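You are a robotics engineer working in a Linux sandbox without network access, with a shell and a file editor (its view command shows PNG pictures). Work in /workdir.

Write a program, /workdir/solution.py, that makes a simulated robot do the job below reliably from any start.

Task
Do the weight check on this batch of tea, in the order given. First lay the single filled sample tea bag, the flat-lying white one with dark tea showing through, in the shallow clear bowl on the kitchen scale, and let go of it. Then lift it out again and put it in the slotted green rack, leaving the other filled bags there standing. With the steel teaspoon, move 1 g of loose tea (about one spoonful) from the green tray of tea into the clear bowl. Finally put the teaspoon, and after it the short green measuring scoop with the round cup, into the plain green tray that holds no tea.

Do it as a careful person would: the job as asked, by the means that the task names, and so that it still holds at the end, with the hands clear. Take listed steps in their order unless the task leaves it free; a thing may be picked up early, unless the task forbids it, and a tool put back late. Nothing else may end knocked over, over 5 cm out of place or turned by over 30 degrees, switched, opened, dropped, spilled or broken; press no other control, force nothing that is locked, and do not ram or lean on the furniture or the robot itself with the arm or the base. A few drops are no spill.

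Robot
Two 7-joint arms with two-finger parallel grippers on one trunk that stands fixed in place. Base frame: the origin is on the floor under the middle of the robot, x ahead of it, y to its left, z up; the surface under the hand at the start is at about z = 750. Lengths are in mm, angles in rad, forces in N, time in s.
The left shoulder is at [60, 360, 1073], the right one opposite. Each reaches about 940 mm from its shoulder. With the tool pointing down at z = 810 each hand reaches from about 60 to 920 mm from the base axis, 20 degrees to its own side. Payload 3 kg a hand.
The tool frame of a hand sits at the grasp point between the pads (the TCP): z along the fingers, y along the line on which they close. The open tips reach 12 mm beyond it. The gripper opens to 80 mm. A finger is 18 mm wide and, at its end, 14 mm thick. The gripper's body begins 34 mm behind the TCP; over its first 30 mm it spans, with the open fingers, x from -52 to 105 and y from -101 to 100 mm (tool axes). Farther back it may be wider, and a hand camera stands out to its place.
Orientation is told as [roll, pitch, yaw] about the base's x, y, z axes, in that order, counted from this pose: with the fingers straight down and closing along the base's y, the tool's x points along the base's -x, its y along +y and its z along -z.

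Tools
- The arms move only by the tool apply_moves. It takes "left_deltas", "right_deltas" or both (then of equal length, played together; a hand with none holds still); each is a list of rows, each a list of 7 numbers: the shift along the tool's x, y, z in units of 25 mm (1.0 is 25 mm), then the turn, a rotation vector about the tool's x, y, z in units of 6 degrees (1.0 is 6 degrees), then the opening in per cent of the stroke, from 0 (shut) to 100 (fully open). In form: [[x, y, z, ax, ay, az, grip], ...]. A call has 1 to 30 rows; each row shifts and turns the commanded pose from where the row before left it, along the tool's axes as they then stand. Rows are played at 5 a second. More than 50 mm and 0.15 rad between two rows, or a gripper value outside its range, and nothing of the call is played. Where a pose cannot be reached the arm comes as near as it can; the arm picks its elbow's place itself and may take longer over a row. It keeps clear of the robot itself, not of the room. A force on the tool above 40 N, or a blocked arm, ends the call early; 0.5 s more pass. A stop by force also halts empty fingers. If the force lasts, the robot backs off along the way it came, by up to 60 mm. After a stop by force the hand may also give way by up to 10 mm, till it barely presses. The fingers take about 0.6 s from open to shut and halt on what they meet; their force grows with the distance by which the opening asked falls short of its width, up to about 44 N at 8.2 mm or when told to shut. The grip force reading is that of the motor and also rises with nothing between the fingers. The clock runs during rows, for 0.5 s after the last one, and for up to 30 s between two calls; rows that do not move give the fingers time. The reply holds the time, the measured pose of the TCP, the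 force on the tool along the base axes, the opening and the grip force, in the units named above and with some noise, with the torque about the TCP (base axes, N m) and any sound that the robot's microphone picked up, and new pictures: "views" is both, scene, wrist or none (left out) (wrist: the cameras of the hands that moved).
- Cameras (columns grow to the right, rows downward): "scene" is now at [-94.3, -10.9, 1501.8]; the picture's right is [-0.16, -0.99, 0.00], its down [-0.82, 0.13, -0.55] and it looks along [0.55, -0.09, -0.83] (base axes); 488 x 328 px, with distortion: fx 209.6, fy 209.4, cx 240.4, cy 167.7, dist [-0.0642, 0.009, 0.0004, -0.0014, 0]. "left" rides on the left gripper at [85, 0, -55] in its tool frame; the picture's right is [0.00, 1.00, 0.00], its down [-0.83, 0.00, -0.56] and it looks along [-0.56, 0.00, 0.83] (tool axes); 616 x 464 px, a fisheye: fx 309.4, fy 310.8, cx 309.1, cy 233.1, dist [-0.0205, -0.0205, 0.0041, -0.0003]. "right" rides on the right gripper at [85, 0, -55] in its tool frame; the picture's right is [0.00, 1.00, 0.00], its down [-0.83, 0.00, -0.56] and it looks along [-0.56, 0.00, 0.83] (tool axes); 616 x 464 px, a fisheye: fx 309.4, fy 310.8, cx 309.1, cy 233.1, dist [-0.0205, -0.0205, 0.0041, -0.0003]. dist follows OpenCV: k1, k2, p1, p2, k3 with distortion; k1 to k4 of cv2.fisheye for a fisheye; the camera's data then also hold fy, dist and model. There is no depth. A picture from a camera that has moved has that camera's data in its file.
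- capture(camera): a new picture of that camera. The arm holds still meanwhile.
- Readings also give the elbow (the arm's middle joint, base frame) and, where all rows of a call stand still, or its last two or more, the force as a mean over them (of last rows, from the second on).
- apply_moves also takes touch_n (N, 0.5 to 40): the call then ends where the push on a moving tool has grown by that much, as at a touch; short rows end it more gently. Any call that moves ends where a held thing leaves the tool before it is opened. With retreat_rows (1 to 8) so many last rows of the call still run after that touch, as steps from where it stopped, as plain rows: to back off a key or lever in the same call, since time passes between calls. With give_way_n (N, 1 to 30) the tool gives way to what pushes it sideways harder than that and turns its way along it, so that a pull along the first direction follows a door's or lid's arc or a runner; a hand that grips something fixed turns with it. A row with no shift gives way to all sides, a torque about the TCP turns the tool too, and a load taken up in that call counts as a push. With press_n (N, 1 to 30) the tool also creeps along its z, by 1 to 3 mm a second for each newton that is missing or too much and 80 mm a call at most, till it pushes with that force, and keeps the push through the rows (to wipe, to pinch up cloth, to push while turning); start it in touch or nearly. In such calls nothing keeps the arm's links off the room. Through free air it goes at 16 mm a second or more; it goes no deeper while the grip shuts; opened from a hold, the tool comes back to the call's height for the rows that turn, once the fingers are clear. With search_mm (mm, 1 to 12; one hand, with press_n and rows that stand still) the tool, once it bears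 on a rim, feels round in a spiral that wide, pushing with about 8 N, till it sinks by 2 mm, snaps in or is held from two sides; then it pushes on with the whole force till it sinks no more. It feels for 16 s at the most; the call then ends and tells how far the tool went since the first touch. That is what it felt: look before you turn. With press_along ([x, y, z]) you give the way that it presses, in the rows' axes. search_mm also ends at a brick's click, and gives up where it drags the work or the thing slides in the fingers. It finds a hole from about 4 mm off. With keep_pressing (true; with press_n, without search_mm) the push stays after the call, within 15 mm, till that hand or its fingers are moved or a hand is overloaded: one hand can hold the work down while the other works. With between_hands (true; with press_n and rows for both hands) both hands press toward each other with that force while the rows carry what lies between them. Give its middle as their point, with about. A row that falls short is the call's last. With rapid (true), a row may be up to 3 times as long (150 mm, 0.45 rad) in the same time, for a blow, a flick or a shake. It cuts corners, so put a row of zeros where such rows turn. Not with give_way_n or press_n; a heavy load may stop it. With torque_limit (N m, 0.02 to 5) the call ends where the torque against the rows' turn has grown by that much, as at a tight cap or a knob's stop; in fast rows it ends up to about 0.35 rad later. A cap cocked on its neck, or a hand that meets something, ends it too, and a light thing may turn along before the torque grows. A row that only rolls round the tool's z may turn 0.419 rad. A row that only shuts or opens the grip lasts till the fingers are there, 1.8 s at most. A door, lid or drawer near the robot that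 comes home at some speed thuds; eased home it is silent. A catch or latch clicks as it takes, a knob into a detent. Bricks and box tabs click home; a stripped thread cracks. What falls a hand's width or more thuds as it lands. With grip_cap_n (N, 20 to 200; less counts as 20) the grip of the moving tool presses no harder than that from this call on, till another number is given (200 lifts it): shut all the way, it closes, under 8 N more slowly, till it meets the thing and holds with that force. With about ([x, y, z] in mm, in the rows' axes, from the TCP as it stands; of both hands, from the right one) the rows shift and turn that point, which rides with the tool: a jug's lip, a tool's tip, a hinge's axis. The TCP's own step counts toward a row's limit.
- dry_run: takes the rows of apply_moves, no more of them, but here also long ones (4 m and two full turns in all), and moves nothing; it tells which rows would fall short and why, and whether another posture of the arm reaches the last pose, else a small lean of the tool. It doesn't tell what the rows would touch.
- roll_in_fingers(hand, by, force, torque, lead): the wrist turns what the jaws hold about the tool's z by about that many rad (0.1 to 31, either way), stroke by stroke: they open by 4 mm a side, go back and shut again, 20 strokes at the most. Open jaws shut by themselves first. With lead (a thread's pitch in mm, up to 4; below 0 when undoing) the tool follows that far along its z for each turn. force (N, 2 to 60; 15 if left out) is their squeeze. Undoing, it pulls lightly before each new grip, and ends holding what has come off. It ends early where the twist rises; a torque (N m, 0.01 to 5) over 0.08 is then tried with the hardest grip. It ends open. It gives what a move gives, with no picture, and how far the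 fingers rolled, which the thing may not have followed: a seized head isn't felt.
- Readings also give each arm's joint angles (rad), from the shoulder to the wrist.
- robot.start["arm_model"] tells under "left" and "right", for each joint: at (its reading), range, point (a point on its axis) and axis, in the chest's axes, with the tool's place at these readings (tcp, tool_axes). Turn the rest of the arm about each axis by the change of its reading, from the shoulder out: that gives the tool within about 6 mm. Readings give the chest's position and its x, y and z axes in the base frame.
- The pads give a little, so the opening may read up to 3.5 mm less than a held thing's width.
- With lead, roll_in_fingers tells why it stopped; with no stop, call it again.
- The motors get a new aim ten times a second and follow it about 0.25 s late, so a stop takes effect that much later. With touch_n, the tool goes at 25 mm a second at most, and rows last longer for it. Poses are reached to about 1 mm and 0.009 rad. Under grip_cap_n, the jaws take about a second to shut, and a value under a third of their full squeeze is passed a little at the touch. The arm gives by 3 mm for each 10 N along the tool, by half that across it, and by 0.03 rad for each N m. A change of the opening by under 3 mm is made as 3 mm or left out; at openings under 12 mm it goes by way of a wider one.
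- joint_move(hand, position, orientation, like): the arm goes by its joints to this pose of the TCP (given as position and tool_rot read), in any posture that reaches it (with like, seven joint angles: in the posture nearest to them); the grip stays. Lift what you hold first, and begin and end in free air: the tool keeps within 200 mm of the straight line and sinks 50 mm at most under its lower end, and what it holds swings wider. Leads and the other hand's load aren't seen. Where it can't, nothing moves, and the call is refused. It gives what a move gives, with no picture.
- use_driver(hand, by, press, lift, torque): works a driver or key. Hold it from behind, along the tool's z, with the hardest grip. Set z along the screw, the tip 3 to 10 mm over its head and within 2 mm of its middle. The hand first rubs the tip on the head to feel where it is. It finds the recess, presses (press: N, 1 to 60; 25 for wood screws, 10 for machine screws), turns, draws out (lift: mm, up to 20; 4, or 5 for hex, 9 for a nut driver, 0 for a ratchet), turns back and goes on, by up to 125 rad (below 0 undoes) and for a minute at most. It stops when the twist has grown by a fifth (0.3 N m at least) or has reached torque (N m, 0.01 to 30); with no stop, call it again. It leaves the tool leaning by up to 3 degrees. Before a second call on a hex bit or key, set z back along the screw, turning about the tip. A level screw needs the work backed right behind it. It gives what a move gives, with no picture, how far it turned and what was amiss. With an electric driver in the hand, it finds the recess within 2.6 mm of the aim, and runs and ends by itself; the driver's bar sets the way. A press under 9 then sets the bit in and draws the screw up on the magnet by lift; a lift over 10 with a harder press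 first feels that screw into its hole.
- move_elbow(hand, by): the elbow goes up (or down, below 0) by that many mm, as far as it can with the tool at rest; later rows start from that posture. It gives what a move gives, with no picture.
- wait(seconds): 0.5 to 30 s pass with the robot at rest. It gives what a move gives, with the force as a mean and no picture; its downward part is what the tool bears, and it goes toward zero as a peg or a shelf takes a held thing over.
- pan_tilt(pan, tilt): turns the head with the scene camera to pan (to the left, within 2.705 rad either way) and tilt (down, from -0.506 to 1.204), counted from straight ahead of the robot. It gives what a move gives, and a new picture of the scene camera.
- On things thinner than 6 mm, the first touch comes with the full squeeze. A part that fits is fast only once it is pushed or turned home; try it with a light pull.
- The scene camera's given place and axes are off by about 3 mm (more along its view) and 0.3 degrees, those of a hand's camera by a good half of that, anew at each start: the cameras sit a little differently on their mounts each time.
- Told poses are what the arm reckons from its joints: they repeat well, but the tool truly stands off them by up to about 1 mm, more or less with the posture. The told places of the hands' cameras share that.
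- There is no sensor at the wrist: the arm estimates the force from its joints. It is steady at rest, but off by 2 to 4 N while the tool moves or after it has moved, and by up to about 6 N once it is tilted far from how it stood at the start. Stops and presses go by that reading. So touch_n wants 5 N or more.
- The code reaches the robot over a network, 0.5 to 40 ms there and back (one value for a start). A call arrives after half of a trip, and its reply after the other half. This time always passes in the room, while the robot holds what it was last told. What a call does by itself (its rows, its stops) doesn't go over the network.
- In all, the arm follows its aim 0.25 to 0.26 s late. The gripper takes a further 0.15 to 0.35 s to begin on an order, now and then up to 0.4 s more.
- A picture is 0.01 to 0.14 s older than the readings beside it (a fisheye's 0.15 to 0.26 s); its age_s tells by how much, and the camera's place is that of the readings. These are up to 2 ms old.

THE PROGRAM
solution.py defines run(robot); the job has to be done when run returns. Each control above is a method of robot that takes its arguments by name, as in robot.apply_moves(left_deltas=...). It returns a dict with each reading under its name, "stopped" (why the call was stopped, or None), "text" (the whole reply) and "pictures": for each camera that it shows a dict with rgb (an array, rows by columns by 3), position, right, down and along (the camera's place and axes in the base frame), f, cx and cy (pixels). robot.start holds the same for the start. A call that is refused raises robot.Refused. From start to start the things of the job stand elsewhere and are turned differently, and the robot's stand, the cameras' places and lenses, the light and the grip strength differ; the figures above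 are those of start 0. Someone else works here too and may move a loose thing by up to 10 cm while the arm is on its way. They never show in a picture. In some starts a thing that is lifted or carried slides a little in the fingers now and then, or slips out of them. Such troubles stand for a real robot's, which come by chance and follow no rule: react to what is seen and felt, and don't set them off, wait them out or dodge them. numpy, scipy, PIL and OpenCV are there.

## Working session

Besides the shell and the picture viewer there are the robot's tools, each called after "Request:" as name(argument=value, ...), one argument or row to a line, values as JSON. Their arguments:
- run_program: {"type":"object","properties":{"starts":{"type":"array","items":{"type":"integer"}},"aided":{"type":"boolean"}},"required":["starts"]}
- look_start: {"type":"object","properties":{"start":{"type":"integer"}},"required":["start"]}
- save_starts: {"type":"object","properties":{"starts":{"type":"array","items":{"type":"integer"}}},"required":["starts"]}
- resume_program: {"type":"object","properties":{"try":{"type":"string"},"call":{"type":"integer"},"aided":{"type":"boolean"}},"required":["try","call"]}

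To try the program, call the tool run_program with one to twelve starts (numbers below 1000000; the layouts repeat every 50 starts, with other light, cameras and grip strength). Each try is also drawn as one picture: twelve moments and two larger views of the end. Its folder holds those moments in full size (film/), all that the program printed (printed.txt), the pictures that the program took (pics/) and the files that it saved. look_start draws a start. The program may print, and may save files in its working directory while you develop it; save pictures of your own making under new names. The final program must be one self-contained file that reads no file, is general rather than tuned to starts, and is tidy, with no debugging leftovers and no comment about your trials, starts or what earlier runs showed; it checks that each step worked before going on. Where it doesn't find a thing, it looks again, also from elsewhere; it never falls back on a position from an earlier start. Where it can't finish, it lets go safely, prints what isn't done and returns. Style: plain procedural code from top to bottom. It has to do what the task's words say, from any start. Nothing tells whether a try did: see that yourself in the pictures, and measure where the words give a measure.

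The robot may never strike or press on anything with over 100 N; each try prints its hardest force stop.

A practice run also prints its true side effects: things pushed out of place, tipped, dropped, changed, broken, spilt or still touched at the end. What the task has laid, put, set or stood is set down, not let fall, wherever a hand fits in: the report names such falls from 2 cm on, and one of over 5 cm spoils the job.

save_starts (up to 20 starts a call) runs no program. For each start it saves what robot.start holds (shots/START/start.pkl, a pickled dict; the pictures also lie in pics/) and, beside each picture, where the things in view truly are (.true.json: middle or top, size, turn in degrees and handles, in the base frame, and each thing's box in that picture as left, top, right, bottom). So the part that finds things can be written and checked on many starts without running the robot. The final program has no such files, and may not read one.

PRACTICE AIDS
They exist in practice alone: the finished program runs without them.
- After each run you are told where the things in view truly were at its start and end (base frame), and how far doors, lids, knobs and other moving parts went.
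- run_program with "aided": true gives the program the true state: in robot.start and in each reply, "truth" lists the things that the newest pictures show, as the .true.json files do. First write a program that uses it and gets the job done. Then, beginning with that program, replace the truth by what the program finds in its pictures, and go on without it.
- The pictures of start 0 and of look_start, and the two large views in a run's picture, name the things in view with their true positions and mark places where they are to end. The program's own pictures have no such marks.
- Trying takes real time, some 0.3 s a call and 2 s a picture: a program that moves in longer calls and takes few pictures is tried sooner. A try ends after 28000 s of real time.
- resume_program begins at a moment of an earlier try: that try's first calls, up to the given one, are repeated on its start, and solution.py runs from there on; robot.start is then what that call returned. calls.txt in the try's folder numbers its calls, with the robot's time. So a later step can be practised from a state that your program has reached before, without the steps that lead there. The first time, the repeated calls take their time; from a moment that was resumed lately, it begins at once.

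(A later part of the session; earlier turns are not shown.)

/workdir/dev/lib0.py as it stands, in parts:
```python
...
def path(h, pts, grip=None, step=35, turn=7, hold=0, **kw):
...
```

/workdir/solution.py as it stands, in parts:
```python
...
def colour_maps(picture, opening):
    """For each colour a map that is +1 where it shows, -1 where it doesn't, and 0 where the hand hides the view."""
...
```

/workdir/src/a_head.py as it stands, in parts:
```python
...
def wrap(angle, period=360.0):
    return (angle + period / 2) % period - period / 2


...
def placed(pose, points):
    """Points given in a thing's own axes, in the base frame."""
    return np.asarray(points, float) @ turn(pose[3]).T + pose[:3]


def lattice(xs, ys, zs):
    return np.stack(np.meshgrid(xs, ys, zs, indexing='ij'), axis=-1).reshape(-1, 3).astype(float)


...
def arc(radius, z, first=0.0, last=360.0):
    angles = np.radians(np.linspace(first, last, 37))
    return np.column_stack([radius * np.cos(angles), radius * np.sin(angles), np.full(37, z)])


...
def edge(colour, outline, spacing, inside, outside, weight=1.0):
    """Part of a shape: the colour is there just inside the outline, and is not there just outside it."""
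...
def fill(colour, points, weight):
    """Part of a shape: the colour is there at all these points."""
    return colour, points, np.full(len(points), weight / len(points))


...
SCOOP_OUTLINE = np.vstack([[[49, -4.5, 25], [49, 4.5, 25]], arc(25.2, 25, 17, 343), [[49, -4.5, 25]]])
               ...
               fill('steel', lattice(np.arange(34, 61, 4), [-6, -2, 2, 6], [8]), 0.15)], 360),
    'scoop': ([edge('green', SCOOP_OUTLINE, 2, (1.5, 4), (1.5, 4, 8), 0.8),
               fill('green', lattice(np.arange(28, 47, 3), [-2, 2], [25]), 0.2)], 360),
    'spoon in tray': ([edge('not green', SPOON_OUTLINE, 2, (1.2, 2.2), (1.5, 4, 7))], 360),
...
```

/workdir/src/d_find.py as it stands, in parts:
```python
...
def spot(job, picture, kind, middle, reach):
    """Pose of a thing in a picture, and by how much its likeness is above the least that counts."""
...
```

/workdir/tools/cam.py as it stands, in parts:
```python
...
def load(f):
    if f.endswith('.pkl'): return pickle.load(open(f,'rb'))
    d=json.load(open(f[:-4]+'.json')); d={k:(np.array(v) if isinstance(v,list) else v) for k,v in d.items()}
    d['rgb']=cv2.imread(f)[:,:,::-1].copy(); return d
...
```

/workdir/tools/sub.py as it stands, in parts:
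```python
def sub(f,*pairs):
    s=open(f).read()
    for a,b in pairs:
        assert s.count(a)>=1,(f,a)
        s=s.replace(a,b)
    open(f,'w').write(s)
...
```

```bash
cd /workdir; cat tools/lg.py tools/build.sh dev/dbg.py tools/pk.py tools/sub.py; ls runs | tail -12; python3 tools/lg.py 015_start3 | tail -60
```

```text
# compact log: lg.py dir [regex to keep]
import sys,re
keep=sys.argv[2] if len(sys.argv)>2 else 'dig|measure|!!|recover|set_down|pick_up|follow|shift_spoon|calib|force on the tool passed|blocked|spot pic spoon.* 130'
for d in sys.argv[1].split(','):
    print('==',d); cur=[];tilt=None
    for l in open(f'runs/{d}/log.txt'):
        m=re.search(r'pour bowl \(.*\) \S+ (\S+) ->',l)
        if m: tilt=float(m[1]); continue
        m=re.search(r'clumps (\S+)',l)
        if m: cur.append(('%.0f:'%tilt if tilt else '')+m[1]); tilt=None; continue
        if re.search(keep,l):
            if cur: print('         ',' '.join(cur)); cur=[]
            l=re.sub(r' elbow \[.*','',l.rstrip()); l=re.sub(r'\s+',' ',l).replace('-> None ','').replace('[ ','[')
            if 'spot pic' in l: l=re.sub(r'pic (\w+( \w+)?) \[.*?\]',r'\1',l)
            print(l[:170])
    if cur: print('         ',' '.join(cur))
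#!/bin/bash
# build.sh [dbg] [extra files]
cd /workdir; cat src/[a-f]_*.py > solution.py
if [ "$1" = dbg ]; then shift; cat dev/dbg.py "$@" >> solution.py; fi
python3 -m py_compile solution.py && wc -l solution.py


# ---- debugging wrapper (dev only)
import pickle, sys, functools
np.set_printoptions(precision=1, suppress=True, linewidth=200)
DBG = SimpleNamespace(n=0, truth=None, job=None, log=open('log.txt', 'w', buffering=1), depth=0)
NAME={'tea tray':'tea tray','plain tray':'bright green tray','rack':'slotted rack','basket':'pink basket','bowl':'weighing bowl','bag':'sample tea bag','spoon':'teaspoon','scoop':'measuring scoop'}
def log(*a):
    t = DBG.job.reply['t'] if DBG.job else 0
    print('%6.1f' % t, ' ' * DBG.depth, *a, file=DBG.log)
def truepose(k):
    for t in DBG.truth or []:
        if t['name']==NAME[k]:
            c=np.array([*t['centre'],t.get('yaw',0)],float)
            if k in('tea tray','plain tray','rack','basket','bowl'): c[3]+=90
            if k=='bag': c[3]-=90
            if k=='rack': c[0]-=163
            if k=='scoop': c[:3]=placed(c,[-11.7,0,0])
            return c, t.get('tilt')
def look(job):
    DBG.job = job
    move(job, [], rest=1)
    r = job.robot.capture(camera='right'); picture = r['pictures']['right']
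    DBG.n += 1; DBG.truth = r.get('truth')
    f = sys._getframe(1)
    picture = shifted_camera(picture, job.camera_shift)
    d = dict(picture); d['truth'] = DBG.truth; d['last'] = {k: v for k, v in job.reply.items() if k not in ('pictures', 'truth')}; d['side'] = 'right'
    d['things'] = dict(job.things); d['hand'] = hand_pose(job); d['shift'] = job.camera_shift
    pickle.dump(d, open(f'p{DBG.n:03d}_{f.f_code.co_name}.pkl', 'wb'))
    picture['maps'] = colour_maps(picture, job.reply['right_opening'])
    return picture
def fmt(v):
    if isinstance(v, SimpleNamespace): return 'job' if hasattr(v, 'robot') else 'grip(%s spin %s lean %s roll %s)' % (v.offset, v.spin, v.lean, v.roll)
    if isinstance(v, dict): return 'pic'
    if callable(v): return v.__name__
    if isinstance(v, list) and v and isinstance(v[0], SimpleNamespace): return '..'
    if isinstance(v, str) and v.startswith('stopped'): return v[:70]
    if isinstance(v, (list, range)) and len(v) > 4 or isinstance(v, np.ndarray) and v.size > 6: return '..'
    if isinstance(v, float): return '%.2f' % v
    if isinstance(v, tuple): return '(' + ' '.join(fmt(x) for x in v) + ')'
    return str(v)
def traced(name, after=None):
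    fn = globals()[name]
    @functools.wraps(fn)
    def w(job, *a, **k):
        DBG.job = job; DBG.depth += 1
        try: r = fn(job, *a, **k)
        except Exception as e:
            DBG.depth -= 1; log(name, *map(fmt, a), '!!', repr(e)[:200]); raise
        DBG.depth -= 1
        extra = after(job, r, *a) if after else ''
        if extra is not None: log(name, *map(fmt, a), '->', fmt(r), extra)
        return r
    globals()[name] = w
def _spot(job, r, pic, kind, middle, reach):
    if reach > 200: return None
    t = truepose(kind)
    if not t: return 'p%d' % DBG.n
    e = r[0] - t[0]; e[3] = wrap(e[3]); return 'p%d err %s tilt %s' % (DBG.n, e[[0, 1, 3]], t[1])
def _state(job, r, *a): return 'hand %s open %.1f f %.0f elbow %s' % (hand_pose(job), job.reply['right_opening'], job.reply['right_finger_force'], np.array(job.reply['right_elbow']).round())
def _meas(job, r, *a):
    t = truepose('spoon'); h = hand_pose(job)
    if not t or r is None: return 'p%d' % DBG.n
    return 'p%d truetilt %s mytilt %.1f open %.1f' % (DBG.n, t[1], 20 + r[1] - h[4], job.reply['right_opening'])
def _move(job, r, goals, *a):
    return None if not r else 'hand %s F %s open %.1f' % (hand_pose(job), job.reply['right_force'], job.reply['right_opening'])
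traced('spot', _spot); traced('move', _move); traced('follow', lambda j, r, *a: 'p%d' % DBG.n if r else None)
traced('survey', lambda j, r, *a: str({k: v.round().tolist() for k, v in j.things.items()}))
traced('calibrate_camera', lambda j, r: 'shift %s bowl err %s' % (j.camera_shift, truepose('bowl') and (j.things['bowl'] - truepose('bowl')[0])[:2]))
for n in ('pick_up', 'set_down', 'recover', 'approach'): traced(n, _state)
traced('measure_spoon', _meas); traced('weigh_by_eye', lambda j, r: 'clumps %.1f p%d' % (r / GRAMS_PER_AREA / 40, DBG.n))
for n in ('choose_grip', 'choose_drop', 'dig', 'pour', 'shift_spoon', 'persist'): traced(n)
import sys,pickle,cv2,numpy as np
# pk.py out cols scale pkl...
out,cols,scale=sys.argv[1],int(sys.argv[2]),float(sys.argv[3]); fs=sys.argv[4:]
ims=[pickle.load(open(f,'rb'))['rgb'][:,:,::-1].copy() for f in fs]
h=max(i.shape[0] for i in ims);w=max(i.shape[1] for i in ims)
rows=(len(ims)+cols-1)//cols
M=np.zeros((rows*h,cols*w,3),np.uint8)
for k,i in enumerate(ims):
    cv2.putText(i,fs[k][-30:],(4,16),0,0.55,(0,255,255),1)
    M[k//cols*h:k//cols*h+i.shape[0],k%cols*w:k%cols*w+i.shape[1]]=i
if scale!=1: M=cv2.resize(M,None,fx=scale,fy=scale,interpolation=cv2.INTER_AREA if scale<1 else cv2.INTER_CUBIC)
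cv2.imwrite(out,M)
def sub(f,*pairs):
    s=open(f).read()
    for a,b in pairs:
        assert s.count(a)>=1,(f,a)
        s=s.replace(a,b)
    open(f,'w').write(s)
def cut(f,a,b,new):
    s=open(f).read(); i=s.index(a); j=s.index(b,i); open(f,'w').write(s[:i]+new+s[j:])
013_start2
013_start4
013_start7
013_start9
014_start4
014_start7
015_start12
015_start15
015_start2
015_start3
015_start5
015_start7
== 015_start3
 49.9 calibrate_camera shift [1. 3. -0.5] bowl err [-1.5 -0. ]
 67.6 pick_up bag .. hand [457.5 69.7 795.6 28.8 -10. 0.2] open 2.0 f 20
 78.2 set_down [606.3 -292.8 806. -15. -10. 0. ] hand [606. -293. 850.2 -15. -10. -0.1] open 31.9 f 0
 103.9 pick_up bag .. hand [615. -312.1 832. 40.1 0.2 0.2] open 2.0 f 20
 115.0 set_down [537.2 228.6 798.1 0.1 -10. 0. ] hand [537.4 228.4 843.7 -0.3 -10.2 0.1] open 31.9 f 0
 127.5 spot spoon 130 -> ([431.8 -68.7 750. 100.7] 0.30) p19 err [-0.2 0.3 -0.3] tilt 0
 140.6 pick_up spoon .. hand [433.2 -83.5 796. -78.2 19.7 -0.4] open 5.9 f 33
 150.4 measure_spoon -> [-0.7 1.3 -3. ] p21 truetilt 0 mytilt 1.0 open 5.9
          0.0
 162.2 dig 0 81 -> None
          24:0.8 36:0.9 41:0.9 47:5.4 50:5.2 53:5.3 57:9.8
 247.7 measure_spoon -> [-0.4 6.7 11. ] p30 truetilt 8 mytilt 5.4 open 5.5
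 258.6 set_down [712. 8.8 789.2 182.8 10.7 0. ] hand [711.8 8.1 834.6 182.9 10.3 -0.2] open 17.6 f 0
 265.6 spot spoon 130 -> ([721.2 8.1 753. 2.6] 0.22) p32 err [0.2 -0.9 -1.4] tilt 5
 334.2 approach scoop .. !! Mishap('the scoop does not stay in place')
 334.2 pick_up scoop .. !! Mishap('the scoop does not stay in place')
 336.6 recover hand [504. -333.1 905.4 -0. 15. 0.1] open 80.1 f 0
 406.5 approach scoop .. !! Mishap('the scoop does not stay in place')
 406.5 pick_up scoop .. !! Mishap('the scoop does not stay in place')
 408.8 recover hand [503.9 -332.5 903.9 0.2 15. -0.3] open 80.1 f 0
 479.1 approach scoop .. !! Mishap('the scoop does not stay in place')
 479.1 pick_up scoop .. !! Mishap('the scoop does not stay in place')
 481.4 recover hand [504. -332.8 904.2 0.2 15.2 0. ] open 80.1 f 0
 551.6 approach scoop .. !! Mishap('the scoop does not stay in place')
 551.6 pick_up scoop .. !! Mishap('the scoop does not stay in place')
 554.0 recover hand [504. -332.8 905.1 0.3 15. -0.3] open 80.1 f 0
 624.2 approach scoop .. !! Mishap('the scoop does not stay in place')
 624.2 pick_up scoop .. !! Mishap('the scoop does not stay in place')
 626.5 recover hand [504. -333.8 904.9 0.1 14.9 0. ] open 80.1 f 0
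 696.4 approach scoop .. !! Mishap('the scoop does not stay in place')
 696.4 pick_up scoop .. !! Mishap('the scoop does not stay in place')
 698.7 recover hand [504.8 -333.5 904.2 0. 15.2 -0.2] open 80.1 f 0
```

```bash
cd /workdir; awk '$1>265 && $1<340' runs/015_start3/log.txt | cut -c1-200; ls runs/015_start3 | sed -n 30,50p; echo; grep -n scoop runs/015_start2/log.txt | head -16 | cut -c1-200
```

```text
 265.6   spot pic spoon [723.    9.9 753.    2.9] 130 -> ([721.2   8.1 753.    2.6] 0.22) p32 err [ 0.2 -0.9 -1.4] tilt 5
 265.6  persist stow_spoon -> True 
 268.2   spot pic plain tray [691.3  37.3 750.    2.8] 130 -> ([691.3  37.2 750.    3.1] 0.18) p33 err [0.3 1.2 0.1] tilt 0
 272.5   spot pic scoop [ 457.8 -334.4  750.    91.7] 130 -> ([ 460.3 -333.1  750.    92.8] 0.25) p34 err [-1.1 -1.4  0.8] tilt 0
 272.5     choose_grip scoop .. -> grip([ 0.  0. 27.] spin 45 lean 20 roll 0) 
 279.3     spot pic scoop [ 460.3 -333.1  750.    92.8] 120 -> ([ 460.6 -332.7  750.    75.5] -0.29) p35 err [ -0.8  -1.  -16.5] tilt 0
 284.9     spot pic scoop [ 460.3 -333.1  750.    92.8] 130 -> ([ 460.3 -333.   750.    93.4] 0.25) p36 err [-1.1 -1.3  1.4] tilt 0
 284.9     choose_grip scoop .. -> grip([ 0.  0. 27.] spin 45 lean 20 roll 0) 
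 291.7     spot pic scoop [ 460.3 -333.   750.    93.4] 120 -> ([ 563.5 -227.6  782.     8.5] -0.34) p37 err [102.1 104.1 -83.5] tilt 0
 297.3     spot pic scoop [ 460.3 -333.   750.    93.4] 130 -> ([ 460.1 -333.2  750.    93.1] 0.25) p38 err [-1.3 -1.5  1.1] tilt 0
 297.3     choose_grip scoop .. -> grip([ 0.  0. 27.] spin 45 lean 20 roll 0) 
 304.1     spot pic scoop [ 460.1 -333.2  750.    93.1] 120 -> ([ 460.4 -333.5  750.    81.2] -0.30) p39 err [ -1.   -1.8 -10.8] tilt 0
 309.6     spot pic scoop [ 460.1 -333.2  750.    93.1] 130 -> ([ 460.2 -333.2  750.    92.6] 0.25) p40 err [-1.3 -1.5  0.6] tilt 0
 309.6     choose_grip scoop .. -> grip([ 0.  0. 27.] spin 45 lean 20 roll 0) 
 316.5     spot pic scoop [ 460.2 -333.2  750.    92.6] 120 -> ([ 564.  -226.9  782.     9.1] -0.32) p41 err [102.6 104.8 -82.9] tilt 0
 322.0     spot pic scoop [ 460.2 -333.2  750.    92.6] 130 -> ([ 460.1 -333.   750.    92.9] 0.25) p42 err [-1.4 -1.3  0.9] tilt 0
 322.0     choose_grip scoop .. -> grip([ 0.  0. 27.] spin 45 lean 20 roll 0) 
 328.6     spot pic scoop [ 460.1 -333.   750.    92.9] 120 -> ([ 562.1 -228.8  782.     9.2] -0.35) p43 err [100.7 102.9 -82.8] tilt 0
 334.2     spot pic scoop [ 460.1 -333.   750.    92.9] 130 -> ([ 460.3 -333.   750.    93.1] 0.25) p44 err [-1.1 -1.3  1.1] tilt 0
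 334.2    approach scoop .. !! Mishap('the scoop does not stay in place')
 334.2   pick_up scoop .. !! Mishap('the scoop does not stay in place')
 336.6   recover -> None hand [ 504.  -333.1  905.4   -0.    15.     0.1] open 80.1 f 0 elbow [ 172. -366. 1380.]
p026_weigh_by_eye.pkl
p027_weigh_by_eye.pkl
p028_weigh_by_eye.pkl
p029_weigh_by_eye.pkl
p030_measure_spoon.pkl
p031_put_in.pkl
p032_locate.pkl
p033_locate.pkl
p034_locate.pkl
p035_approach.pkl
p036_locate.pkl
p037_approach.pkl
p038_locate.pkl
p039_approach.pkl
p040_locate.pkl
p041_approach.pkl
p042_locate.pkl
p043_approach.pkl
p044_locate.pkl
p045_locate.pkl
p046_locate.pkl

1:  15.4   survey (tea tray plain tray rack basket bowl bag spoon scoop) -> None {'tea tray': [803.0, -128.0, 750.0, 2.0], 'plain tray': [792.0, 38.0, 750.0, 3.0], 'rack': [635.0, 267.0, 750.0, -0.0],
90: 422.6   spot pic scoop [ 535.  -344.7  750.   127.9] 130 -> ([ 533.3 -347.3  750.   128.1] 0.25) p47 err [ 0.1 -1.1  0.1] tilt 0
91: 422.6     choose_grip scoop .. -> grip([ 0.  0. 27.] spin -30 lean 0 roll 0) 
92: 428.4     spot pic scoop [ 533.3 -347.3  750.   128.1] 120 -> ([ 533.9 -349.6  750.   120.3] -0.34) p48 err [ 0.7 -3.4 -7.7] tilt 0
93: 433.4     spot pic scoop [ 533.3 -347.3  750.   128.1] 130 -> ([ 533.  -347.3  750.   127.7] 0.25) p49 err [-0.2 -1.1 -0.3] tilt 0
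94: 433.4     choose_grip scoop .. -> grip([ 0.  0. 27.] spin -30 lean 0 roll 0) 
95: 439.4     spot pic scoop [ 533.  -347.3  750.   127.7] 120 -> ([ 533.7 -349.8  750.   119.6] -0.32) p50 err [ 0.5 -3.6 -8.4] tilt 0
96: 444.4     spot pic scoop [ 533.  -347.3  750.   127.7] 130 -> ([ 533.  -347.5  750.   127.8] 0.25) p51 err [-0.2 -1.3 -0.2] tilt 0
97: 444.4     choose_grip scoop .. -> grip([ 0.  0. 27.] spin -30 lean 0 roll 0) 
98: 450.3     spot pic scoop [ 533.  -347.5  750.   127.8] 120 -> ([ 533.6 -349.9  750.   120.7] -0.31) p52 err [ 0.4 -3.6 -7.3] tilt 0
99: 455.4     spot pic scoop [ 533.  -347.5  750.   127.8] 130 -> ([ 532.9 -347.3  750.   127.3] 0.25) p53 err [-0.3 -1.1 -0.7] tilt 0
100: 455.4     choose_grip scoop .. -> grip([ 0.  0. 27.] spin -30 lean 0 roll 0) 
101: 461.3     spot pic scoop [ 532.9 -347.3  750.   127.3] 120 -> ([ 533.5 -349.9  750.   121.2] -0.30) p54 err [ 0.3 -3.6 -6.8] tilt 0
102: 466.4     spot pic scoop [ 532.9 -347.3  750.   127.3] 130 -> ([ 533.  -347.3  750.   127.7] 0.25) p55 err [-0.2 -1.1 -0.3] tilt 0
103: 466.4     choose_grip scoop .. -> grip([ 0.  0. 27.] spin -30 lean 0 roll 0) 
104: 472.3     spot pic scoop [ 533.  -347.3  750.   127.7] 120 -> ([ 533.8 -349.6  750.   120.9] -0.32) p56 err [ 0.6 -3.4 -7.1] tilt 0
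```

```bash
cd /workdir; python3 tools/pk.py view/a.png 2 1 runs/015_start3/p034_locate.pkl runs/015_start3/p035_approach.pkl runs/015_start2/p047_locate.pkl runs/015_start2/p048_approach.pkl
```

```text
(no output)
```

View /workdir/view/a.png

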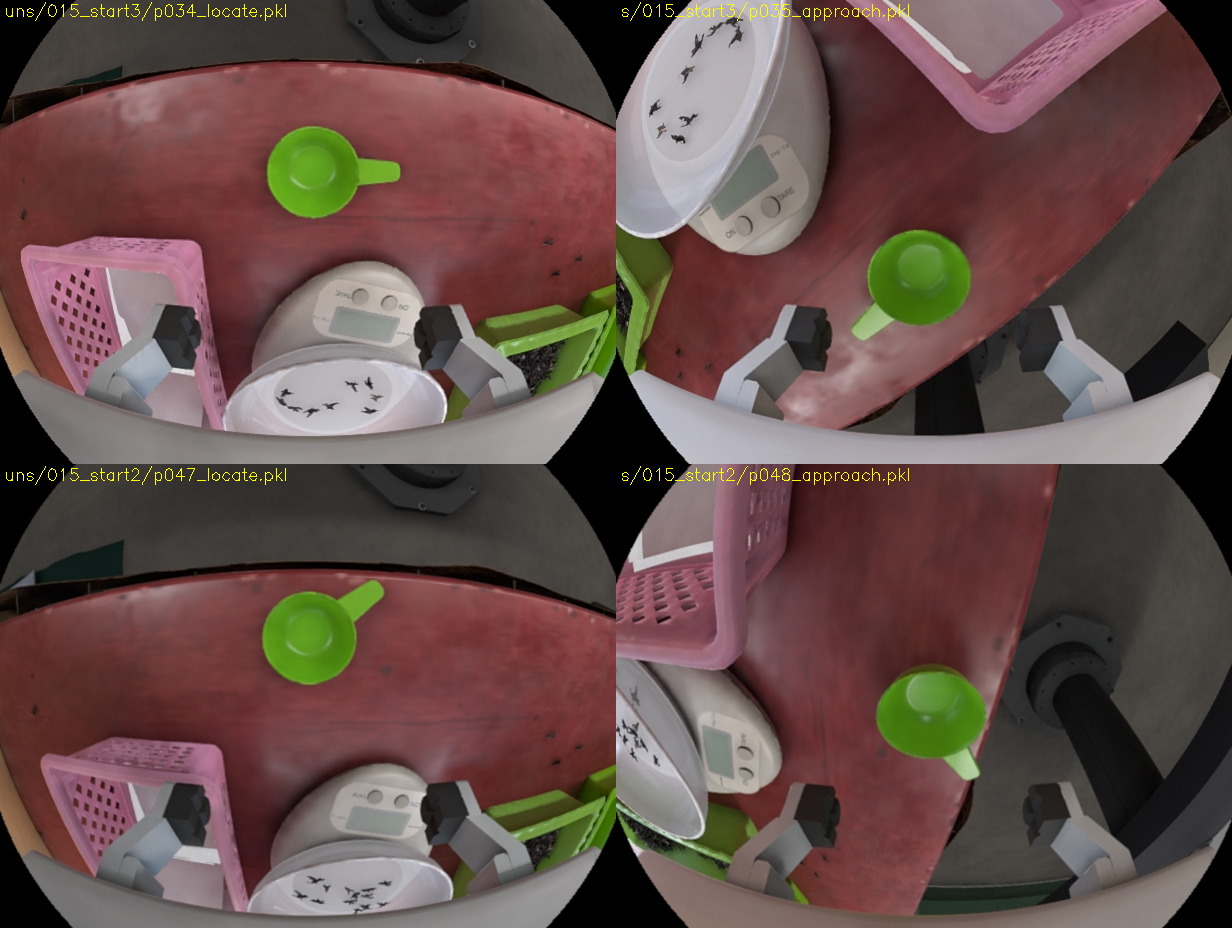

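```bash
cd /workdir; cat tools/maps.py; cat tools/vt.py; python3 - <<'E'
import pickle,numpy as np,cv2,sys
sys.path.insert(0,'.')
import solution as S
ims=[]
for f in ['runs/015_start3/p035_approach.pkl','runs/015_start2/p048_approach.pkl']:
    p=pickle.load(open(f,'rb')); m=S.colour_maps(p,68)
    row=[p['rgb'][:,:,::-1]]+[cv2.cvtColor(((m[k]+1)*127).astype(np.uint8),cv2.COLOR_GRAY2BGR) for k in('green','greenish')]
    ims.append(np.hstack([r[160:400,180:440] for r in row]))
    print(p['rgb'][325,255],p['rgb'][290,300],p['rgb'][300,350],p['rgb'][270,340])
cv2.imwrite('view/a.png',cv2.resize(np.vstack(ims),None,fx=1.5,fy=1.5))
E
```

```text
import sys; sys.path.insert(0,'tools')
from vt import *
rows=[]
names=sys.argv[1].split(',')
for f in sys.argv[2:]:
    p=ld(f); r=[p['rgb'][:,:,::-1]]+[np.repeat(((p['maps'][n]+1)*127).astype(np.uint8)[...,None],3,2) for n in names]
    rows.append(np.hstack(r))
M=np.vstack(rows); cv2.imwrite('view/a.png',cv2.resize(M,None,fx=1800/M.shape[1],fy=1800/M.shape[1],interpolation=cv2.INTER_AREA))
import sys,time,pickle,glob,numpy as np
exec(open('src/a_head.py').read()+open('src/b_vision.py').read())
np.set_printoptions(precision=1,suppress=True,linewidth=200)
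NAME={'tea tray':'tea tray','plain tray':'bright green tray','rack':'slotted rack','basket':'pink basket','bowl':'weighing bowl','bag':'sample tea bag','spoon':'teaspoon','scoop':'measuring scoop'}
def truepose(tr,k):
    for t in tr or []:
        if t['name']==NAME[k]:
            c=np.array([*t['centre'][:2],750,t.get('yaw',0)],float)
            if k in('tea tray','plain tray','rack','basket','bag','bowl'): c[3]+=90
            if k=='rack': c[0]-=163
            if k=='scoop': c[:3]=placed(c,[-11.7,0,0])
            return c
def ld(f):
    p=pickle.load(open(f,'rb')); h=p.get('side') or ('left' if 'surveyL' in f else 'right')
    p['maps']=colour_maps(p,p['last'][h+'_opening']); return p
if __name__=='__main__':
  for s in sys.argv[1].split(','):
    d=glob.glob(f'runs/0[01][09]_start{s}')[-1]
    P={f.split('_')[-1][:-4]:ld(f) for f in sorted(glob.glob(d+'/p*.pkl'))[:10]}
    for k in sys.argv[2].split(','):
        tp=[truepose(p['truth'],k) for p in P.values()]; tp=[t for t in tp if t is not None][0]
        out=[]
        close={'tea tray':'tea','plain tray':'plain','basket':'bowl'}.get(k,k)
        for n in ('surveyL','surveyM','surveyR',close):
            if n not in P: continue
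            p=P[n]; t0=time.time()
            pose,sc=search(p,k,p['position'][:2]+[100,0] if n!=close else tp,330 if n!=close else 130)
            e=pose-tp; e[3]=wrap(e[3],SHAPES[k][1])
            out.append('%s %.2f %s'%(n[-4:],sc,'(%.1f %.1f %.1f)'%tuple(e[[0,1,3]]) if np.hypot(*e[:2])<20 else 'far'))
        print(s,k.ljust(10),' | '.join(out),'%.1fs'%(time.time()-t0))
[161 189 132] [ 61 102  19] [108  81  66] [ 73 128  16]
[104  54  56] [ 75 120  28] [174 204 153] [ 70 124  15]
```

View /workdir/view/a.png

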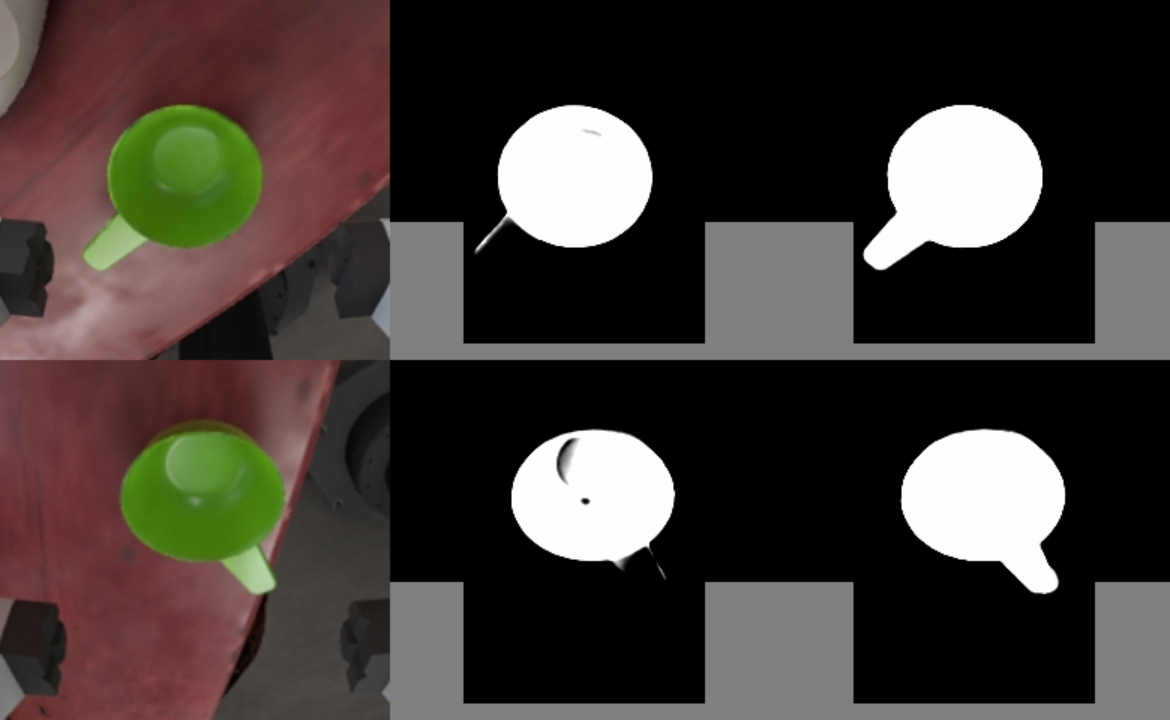

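```bash
cd /workdir; python3 - <<'E'
import sys; sys.path.insert(0,'tools')
from sub import *
sub('src/a_head.py',("""    'scoop': ([edge('green', SCOOP_OUTLINE, 2, (1.5, 4), (1.5, 4, 8), 0.8),
               fill('green', lattice(np.arange(28, 47, 3), [-2, 2], [25]), 0.2)], 360),""",
"""    'scoop': ([edge('greenish', SCOOP_OUTLINE, 2, (1.5, 4), (1.5, 4, 8), 0.8),
               fill('greenish', lattice(np.arange(28, 47, 3), [-2, 2], [25]), 0.1),
               fill('green', arc(18, 22), 0.1)], 360),"""))
E
cat > tools/ev.py <<'E'
# ev.py kind glob... : evaluate spot on saved pictures with truth
import sys,pickle,glob,numpy as np
from multiprocessing import Pool
exec(''.join(open(f).read() for f in sorted(glob.glob('src/[a-f]_*.py'))))
np.set_printoptions(precision=1,suppress=True,linewidth=200)
NAME={'tea tray':'tea tray','plain tray':'bright green tray','rack':'slotted rack','basket':'pink basket','bowl':'weighing bowl','bag':'sample tea bag','spoon':'teaspoon','scoop':'measuring scoop'}
def truepose(tr,k):
    for t in tr or []:
        if t['name']==NAME[k]:
            c=np.array([*t['centre'],t.get('yaw',0)],float)
            if k in('tea tray','plain tray','rack','basket','bowl'): c[3]+=90
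            if k=='bag': c[3]-=90
            if k=='rack': c[0]-=163
            if k=='scoop': c[:3]=placed(c,[-11.7,0,0])
            return c
kind=sys.argv[1]
def one(f):
    p=pickle.load(open(f,'rb')); 
    if 'things' not in p: return None
    p['maps']=colour_maps(p,p['last']['right_opening'])
    job=SimpleNamespace(things=p['things'])
    t=truepose(p['truth'],kind)
    pose,s=spot(job,p,kind,p['position']+[40,0,0],260)
    ok=t is not None and np.hypot(*(pose-t)[:2])<15
    return f,ok,s,(np.array([*(pose-t)[:2],wrap(pose[3]-t[3])]) if ok else pose),t
if __name__=='__main__':
    fs=[f for g in sys.argv[2:] for f in sorted(glob.glob(g))]
    R=[r for r in Pool(8).map(one,fs) if r]
    good=[r for r in R if r[1]]; bad=[r for r in R if not r[1]]
    print(len(good),'true; lowest:')
    for r in sorted(good,key=lambda r:r[2])[:12]: print('  ',r[0],'%.2f'%r[2],r[3],r[4])
    print('largest errors')
    for r in sorted([r for r in good if r[2]>-0.1],key=lambda r:-np.hypot(*r[3][:2])-abs(r[3][2])/3)[:5]: print('  ',r[0],'%.2f'%r[2],r[3],r[4])
    print(len(bad),'false; highest:')
    for r in sorted(bad,key=lambda r:-r[2])[:8]: print('  ',r[0],'%.2f'%r[2],r[3],r[4])
E
nproc; time python3 tools/ev.py scoop 'runs/015_*/p0[0-4]*_survey.pkl' 'runs/015_*/p0[0-4]*_approach.pkl' 'runs/015_*/p0[0-4]*_locate.pkl' 'runs/013_*/p*_approach.pkl' 'runs/013_*/p*_survey.pkl'
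```

```text
2
97 true; lowest:
   runs/015_start2/p042_approach.pkl -0.32 [-1.   9.2 -0.8] [ 533.2 -346.2  763.   128. ]
   runs/013_start2/p011_approach.pkl -0.30 [-0.7  7.5 -1.7] [ 533.2 -346.2  763.   128. ]
   runs/015_start2/p020_approach.pkl -0.30 [-0.8  9.2 -1.5] [ 533.2 -346.2  763.   128. ]
   runs/015_start5/p020_locate.pkl -0.25 [-0.6 12.6 54.3] [ 529.9 -435.9  763.  -120. ]
   runs/013_start9/p110_survey.pkl -0.25 [ 2.4 -0.4  0.4] [ 477.6 -232.2  763.   -68. ]
   runs/013_start9/p084_survey.pkl -0.25 [2.8 0.8 0. ] [ 477.6 -232.2  763.   -68. ]
   runs/015_start5/p024_locate.pkl -0.25 [-0.4 12.6 57.4] [ 529.9 -435.9  763.  -120. ]
   runs/015_start5/p026_locate.pkl -0.23 [-0.1  4.2 13.4] [ 529.9 -435.9  763.  -120. ]
   runs/013_start9/p123_survey.pkl -0.23 [ 2.7 -0.6  0.5] [ 477.6 -232.2  763.   -68. ]
   runs/013_start9/p071_survey.pkl -0.23 [ 2.8 -0.5 -0. ] [ 477.6 -232.2  763.   -68. ]
   runs/013_start9/p097_survey.pkl -0.21 [ 2.8 -0.7 -0.1] [ 477.6 -232.2  763.   -68. ]
   runs/015_start3/p014_approach.pkl -0.20 [ 1.8 -1.   1.1] [ 461.4 -331.7  763.    92. ]
largest errors
   runs/013_start9/p003_survey.pkl -0.08 [ 5.2  7.3 -0.8] [ 477.6 -232.2  763.   -68. ]
   runs/013_start9/p004_survey.pkl 0.20 [ 1.9  5.6 -0.7] [ 477.6 -232.2  763.   -68. ]
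   runs/015_start2/p019_locate.pkl 0.10 [-0.1  4.9 -1.7] [ 533.2 -346.2  763.   128. ]
   runs/015_start2/p041_locate.pkl 0.10 [ 0.2  4.9 -1.4] [ 533.2 -346.2  763.   128. ]
   runs/015_start3/p019_locate.pkl 0.08 [-2.4  4.3  0.7] [ 461.4 -331.7  763.    92. ]
165 false; highest:
   runs/015_start15/p004_survey.pkl -0.12 [ 645.1 -265.5  750.   118.1] [ 470.2 -401.3  763.   -48. ]
   runs/013_start9/p102_survey.pkl -0.13 [ 630.7 -178.   792.   119.4] [ 477.6 -232.2  763.   -68. ]
   runs/015_start12/p029_locate.pkl -0.13 [ 682.2 -179.9  792.   117.9] [ 543.2 -490.5  763.   101. ]
   runs/015_start5/p003_survey.pkl -0.14 [ 689.2 -262.1  750.   117.6] [ 529.9 -435.9  763.  -120. ]
   runs/013_start9/p089_survey.pkl -0.14 [ 630.8 -177.9  792.   119.6] [ 477.6 -232.2  763.   -68. ]
   runs/013_start9/p128_survey.pkl -0.14 [ 630.7 -178.3  792.   119.5] [ 477.6 -232.2  763.   -68. ]
   runs/015_start2/p018_locate.pkl -0.14 [ 682.5 -180.4  792.   118.9] [ 533.2 -346.2  763.   128. ]
   runs/013_start2/p003_survey.pkl -0.15 [ 691.7 -210.2  750.   118. ] [ 533.2 -346.2  763.   128. ]
real	3m4.705s
user	6m3.838s
sys	0m2.922s
```

```bash
cd /workdir; awk '$1>110' runs/015_start5/log.txt | cut -c1-230 | head -60; cat runs/015_start5/printed.txt
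```

```text
 117.7   set_down [635.3 177.5 798.1  -0.  -10.    0. ] -> None hand [635.7 177.1 843.4   0.  -10.    0. ] open 31.9 f 0 elbow [ 281. -145. 1180.]
 120.1   spot pic bag [638.5 167.5 776.   90. ] 130 -> ([649.2 163.3 776.   90. ] 0.19) p17 err [ -1.8  -0.7 180. ] tilt None
 120.1  persist put_bag_in_rack -> True 
 124.0   spot pic tea tray [ 801.5 -177.3  750.     2. ] 130 -> ([ 802.5 -181.6  750.     1.2] 0.31) p18 err [ 0.5 -1.6 -0.8] tilt 0
 126.8   spot pic plain tray [790.7 -13.8 750.    3.1] 130 -> ([790.6 -14.5 750.    3. ] 0.20) p19 err [-0.4 -0.5 -0. ] tilt 0
 130.1   spot pic spoon [ 553.7 -151.9  750.   123.1] 130 -> ([ 552.4 -154.4  750.   122.2] 0.27) p20 err [ 0.4 -1.4  0.2] tilt 0
 130.1   choose_grip spoon .. -> None 
 130.1      choose_grip spoon .. -> grip([11.  0. 17.] spin 0 lean 0 roll -10) 
 135.5      spot pic spoon [ 552.4 -154.4  750.   122.2] 120 -> ([ 552.1 -153.4  750.   121.7] 0.02) p21 err [ 0.1 -0.4 -0.3] tilt 0
 135.5     approach spoon .. -> grip([11.  0. 17.] spin 0 lean 0 roll -10) hand [ 546.2 -144.4  822.4  122.     0.    -9.8] open 20.0 f 0 elbow [ 257. -337. 1332.]
 140.1     move [array([ 546.4, -144. ,  763. ,  121.7,    0. ,  -10. ])] -> stopped in row 6 (right hand): the force on the tool changed by as muc hand [ 546.8 -143.9  766.6  121.5   -0.3  -10.1] F [-0.4, -0.6, 1.8] open 20.0
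 144.3     move [array([ 546.9, -144. ,  797.8,  121.5,   -0.4,  -10.1])] -> stopped in row 3 (right hand): the held thing left the tool; the comma hand [ 546.5 -143.9  797.3  121.5   -0.3  -10.1] F [-0.4, -0.6, 1.1] open 0.0
 144.3    pick_up spoon .. !! Mishap('stopped in row 3 (right hand): the held thing left the tool; the commanded pose is now the measured one')
 144.3   shift_spoon pic !! Mishap('stopped in row 3 (right hand): the held thing left the tool; the commanded pose is now the measured one')
 147.9   recover -> None hand [ 546.  -143.8  837.4  121.5   -0.3  -10.1] open 20.0 f 0 elbow [ 247. -341. 1340.]
 152.8   spot pic tea tray [ 802.5 -181.6  750.     1.2] 130 -> ([ 803.  -181.5  750.     1.2] 0.31) p22 err [ 1.  -1.5 -0.8] tilt 0
 157.1   spot pic plain tray [790.6 -14.5 750.    3. ] 130 -> ([791.1 -14.9 750.    2.9] 0.20) p23 err [ 0.1 -0.9 -0.1] tilt 0
 160.4   spot pic spoon [ 552.2 -153.   750.   121.5] 130 -> ([ 557.5 -156.5  750.   124.4] 0.25) p24 err [ 0.5 -1.5 -1.6] tilt 18
 160.4   choose_grip spoon .. -> None 
 160.4      choose_grip spoon .. -> grip([11.  0. 17.] spin 0 lean 0 roll -10) 
 165.8      spot pic spoon [ 557.5 -156.5  750.   124.4] 120 -> ([ 557.7 -155.8  750.   124.2] 0.07) p25 err [ 0.7 -0.8 -1.8] tilt 18
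 165.8     approach spoon .. -> grip([11.  0. 17.] spin 0 lean 0 roll -10) hand [ 551.1 -147.2  822.4  124.2    0.2   -9.9] open 20.2 f 0 elbow [ 262. -346. 1330.]
 170.6     move [array([ 551.5, -146.7,  763. ,  124.2,    0. ,  -10. ])] -> stopped in row 6 (right hand): the force on the tool changed by as muc hand [ 551.9 -146.   766.3  124.2    0.1   -9.8] F [0.1, -1.5, -0.5] open 20.2
 174.7    pick_up spoon .. -> None hand [ 552.  -146.6  797.8  124.2    0.2   -9.9] open 4.3 f 23 elbow [ 278. -340. 1316.]
 178.7     move [array([ 526.9, -145.2,  767. ,   94.2,    0. ,  -10. ])] -> stopped in row 6 (right hand): the force on the tool changed by as muc hand [ 526.4 -144.6  767.9   93.9    0.    -9.9] F [-1.2, -2.2, 0.1] open 4.3
 181.4    set_down [ 526.9 -145.2  767.    94.2    0.   -10. ] -> None hand [ 525.9 -145.5  813.    94.     0.    -9.9] open 18.3 f 0 elbow [ 245. -308. 1337.]
 181.4   shift_spoon pic -> None 
 185.5   spot pic spoon [ 527.1 -155.6  750.    93.9] 130 -> ([ 525.3 -156.5  750.    99.1] 0.30) p26 err [ 1.3 -1.5  0.1] tilt 0
 185.5     choose_grip spoon .. -> grip([-15.   0.  16.] spin 180 lean 20 roll 0) 
 189.6     spot pic spoon [ 525.3 -156.5  750.    99.1] 120 -> ([ 524.5 -156.9  750.    99.5] 0.25) p27 err [ 0.5 -1.9  0.5] tilt 0
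 189.6    approach spoon .. -> grip([-15.   0.  16.] spin 180 lean 20 roll 0) hand [ 526.5 -171.3  821.   -81.    20.     0. ] open 26.1 f 0 elbow [ 235. -303. 1343.]
 197.9    move [array([ 527.3, -171.9,  794.7,  -80.5,   19.9,    0. ])] -> stopped in row 3 (right hand): the held thing left the tool; the comma hand [ 527.3 -171.4  792.   -80.4   19.9    0.1] F [-1.0, 0.6, 0.9] open 0.0
 197.9   pick_up spoon .. !! Mishap('stopped in row 3 (right hand): the held thing left the tool; the commanded pose is now the measured one')
 201.5   recover -> None hand [ 526.9 -171.4  831.5  -80.5   19.9    0. ] open 26.0 f 0 elbow [ 228. -305. 1348.]
 205.2   spot pic tea tray [ 803.  -181.5  750.     1.2] 130 -> ([ 802.3 -181.5  750.     1.4] 0.32) p28 err [ 0.3 -1.5 -0.6] tilt 0
 208.0   spot pic plain tray [791.1 -14.9 750.    2.9] 130 -> ([790.6 -14.6 750.    3. ] 0.19) p29 err [-0.4 -0.6 -0. ] tilt 0
 211.4   spot pic spoon [ 524.8 -156.6  750.    99.6] 130 -> ([ 527.4 -159.1  750.    99.2] 0.28) p30 err [ 0.4 -1.1 -0.8] tilt 18
 211.4   choose_grip spoon .. -> grip([-15.   0.  16.] spin 180 lean 20 roll 0) 
 211.4     choose_grip spoon .. -> grip([-15.   0.  16.] spin 180 lean 20 roll 0) 
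 215.5     spot pic spoon [ 527.4 -159.1  750.    99.2] 120 -> ([ 527.3 -158.9  750.    99.6] 0.26) p31 err [ 0.3 -0.9 -0.4] tilt 18
 215.5    approach spoon .. -> grip([-15.   0.  16.] spin 180 lean 20 roll 0) hand [ 529.6 -174.6  821.2  -80.9   20.2   -0.1] open 26.1 f 0 elbow [ 236. -305. 1342.]
 220.4    move [array([ 529.8, -173.7,  762. ,  -80.4,   20. ,    0. ])] -> stopped in row 7 (right hand): the force on the tool changed by as muc hand [ 529.8 -173.   764.9  -80.5   19.8   -0.2] F [-1.2, -1.6, 1.3] open 26.0
 224.8   pick_up spoon .. -> None hand [ 529.6 -173.3  795.8  -80.5   19.8   -0.3] open 2.3 f 23 elbow [ 254. -300. 1329.]
 230.4   set_down [ 529.9 -173.6  766.8  -80.5   19.8   -0.2] -> None hand [ 529.9 -173.9  810.7  -80.6   19.8   -0.3] open 18.3 f 0 elbow [ 244. -302. 1337.]
 234.1   spot pic spoon [ 527.8 -159.3  750.    99.5] 130 -> ([ 522.9 -161.7  750.   127.7] 0.20) p32 err [-0.1 -0.7 -0.3] tilt 5
 234.1   choose_grip spoon .. -> grip([-15.   0.  16.] spin 180 lean 20 roll 0) 
 234.1     choose_grip spoon .. -> grip([-15.   0.  16.] spin 180 lean 20 roll 0) 
 237.4     spot pic spoon [ 522.9 -161.7  750.   127.7] 120 -> ([ 522.9 -161.8  750.   127.6] 0.19) p33 err [-0.1 -0.8 -0.4] tilt 5
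 237.4    approach spoon .. -> grip([-15.   0.  16.] spin 180 lean 20 roll 0) hand [ 532.8 -173.7  820.6  -52.3   20.     0. ] open 26.1 f 0 elbow [ 249. -307. 1334.]
 242.3    move [array([ 532.1, -173.7,  762. ,  -52.4,   20. ,    0. ])] -> stopped in row 6 (right hand): the force on the tool changed by as muc hand [ 531.9 -173.6  764.7  -52.3   20.     0. ] F [-1.8, 0.2, 0.6] open 26.0
 246.4   pick_up spoon .. -> None hand [ 531.7 -173.9  795.8  -52.2   19.9   -0.1] open 6.3 f 23 elbow [ 264. -303. 1322.]
 247.5    move [array([ 531.7, -173.9,  812. ,  -52.2,   19.9,   -0.1]), array([ 527.4, -188.1,  843.5,  181.4,   20. ,    0. ]), array([ 527.4, -188.1,  843.5,  181.4,   20. ,    0. ])] -> stopped in row 4 (right hand): the held 
 247.5   measure_spoon !! Mishap('stopped in row 4 (right hand): the held thing left the tool; the commanded pose is now the measured one')
 251.1   recover -> None hand [ 531.5 -175.5  854.5  -37.7   19.8    0.2] open 26.0 f 0 elbow [ 234. -312. 1345.]
 254.4   spot pic tea tray [ 802.3 -181.5  750.     1.4] 130 -> ([ 802.4 -181.4  750.     1.3] 0.33) p34 err [ 0.4 -1.4 -0.7] tilt 0
 257.1   spot pic plain tray [790.6 -14.6 750.    3. ] 130 -> ([790.6 -14.3 750.    3. ] 0.20) p35 err [-0.4 -0.3 -0. ] tilt 0
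 260.4   spot pic spoon [ 520.3 -166.5  750.   142.4] 130 -> ([481.2 -72.7 750.  -91.8] -0.35) p36 err [132.2 189.3  34.2] tilt 18
 292.4   survey ['spoon'] !! Mishap('the spoon cannot be found')
 296.5   recover -> None hand [ 479.9 -449.7  959.9    0.1   15.     0.1] open 80.0 f 0 elbow [ 124. -375. 1393.]
 301.8   spot pic tea tray [ 802.4 -181.4  750.     1.3] 130 -> ([ 802.9 -181.   750.     1.3] 0.33) p48 err [ 0.9 -1.  -0.7] tilt 0
dose_tea: stopped in row 3 (right hand): the held thing left the tool; the commanded pose is now the measured one
dose_tea: stopped in row 3 (right hand): the held thing left the tool; the commanded pose is now the measured one
dose_tea: stopped in row 4 (right hand): the held thing left the tool; the commanded pose is now the measured one
dose_tea: the spoon cannot be found
dose_tea: the spoon cannot be found
dose_tea: the spoon cannot be found
not done: spoon 1 g of tea into the bowl; put the teaspoon in the plain tray; put the scoop in the plain tray
```

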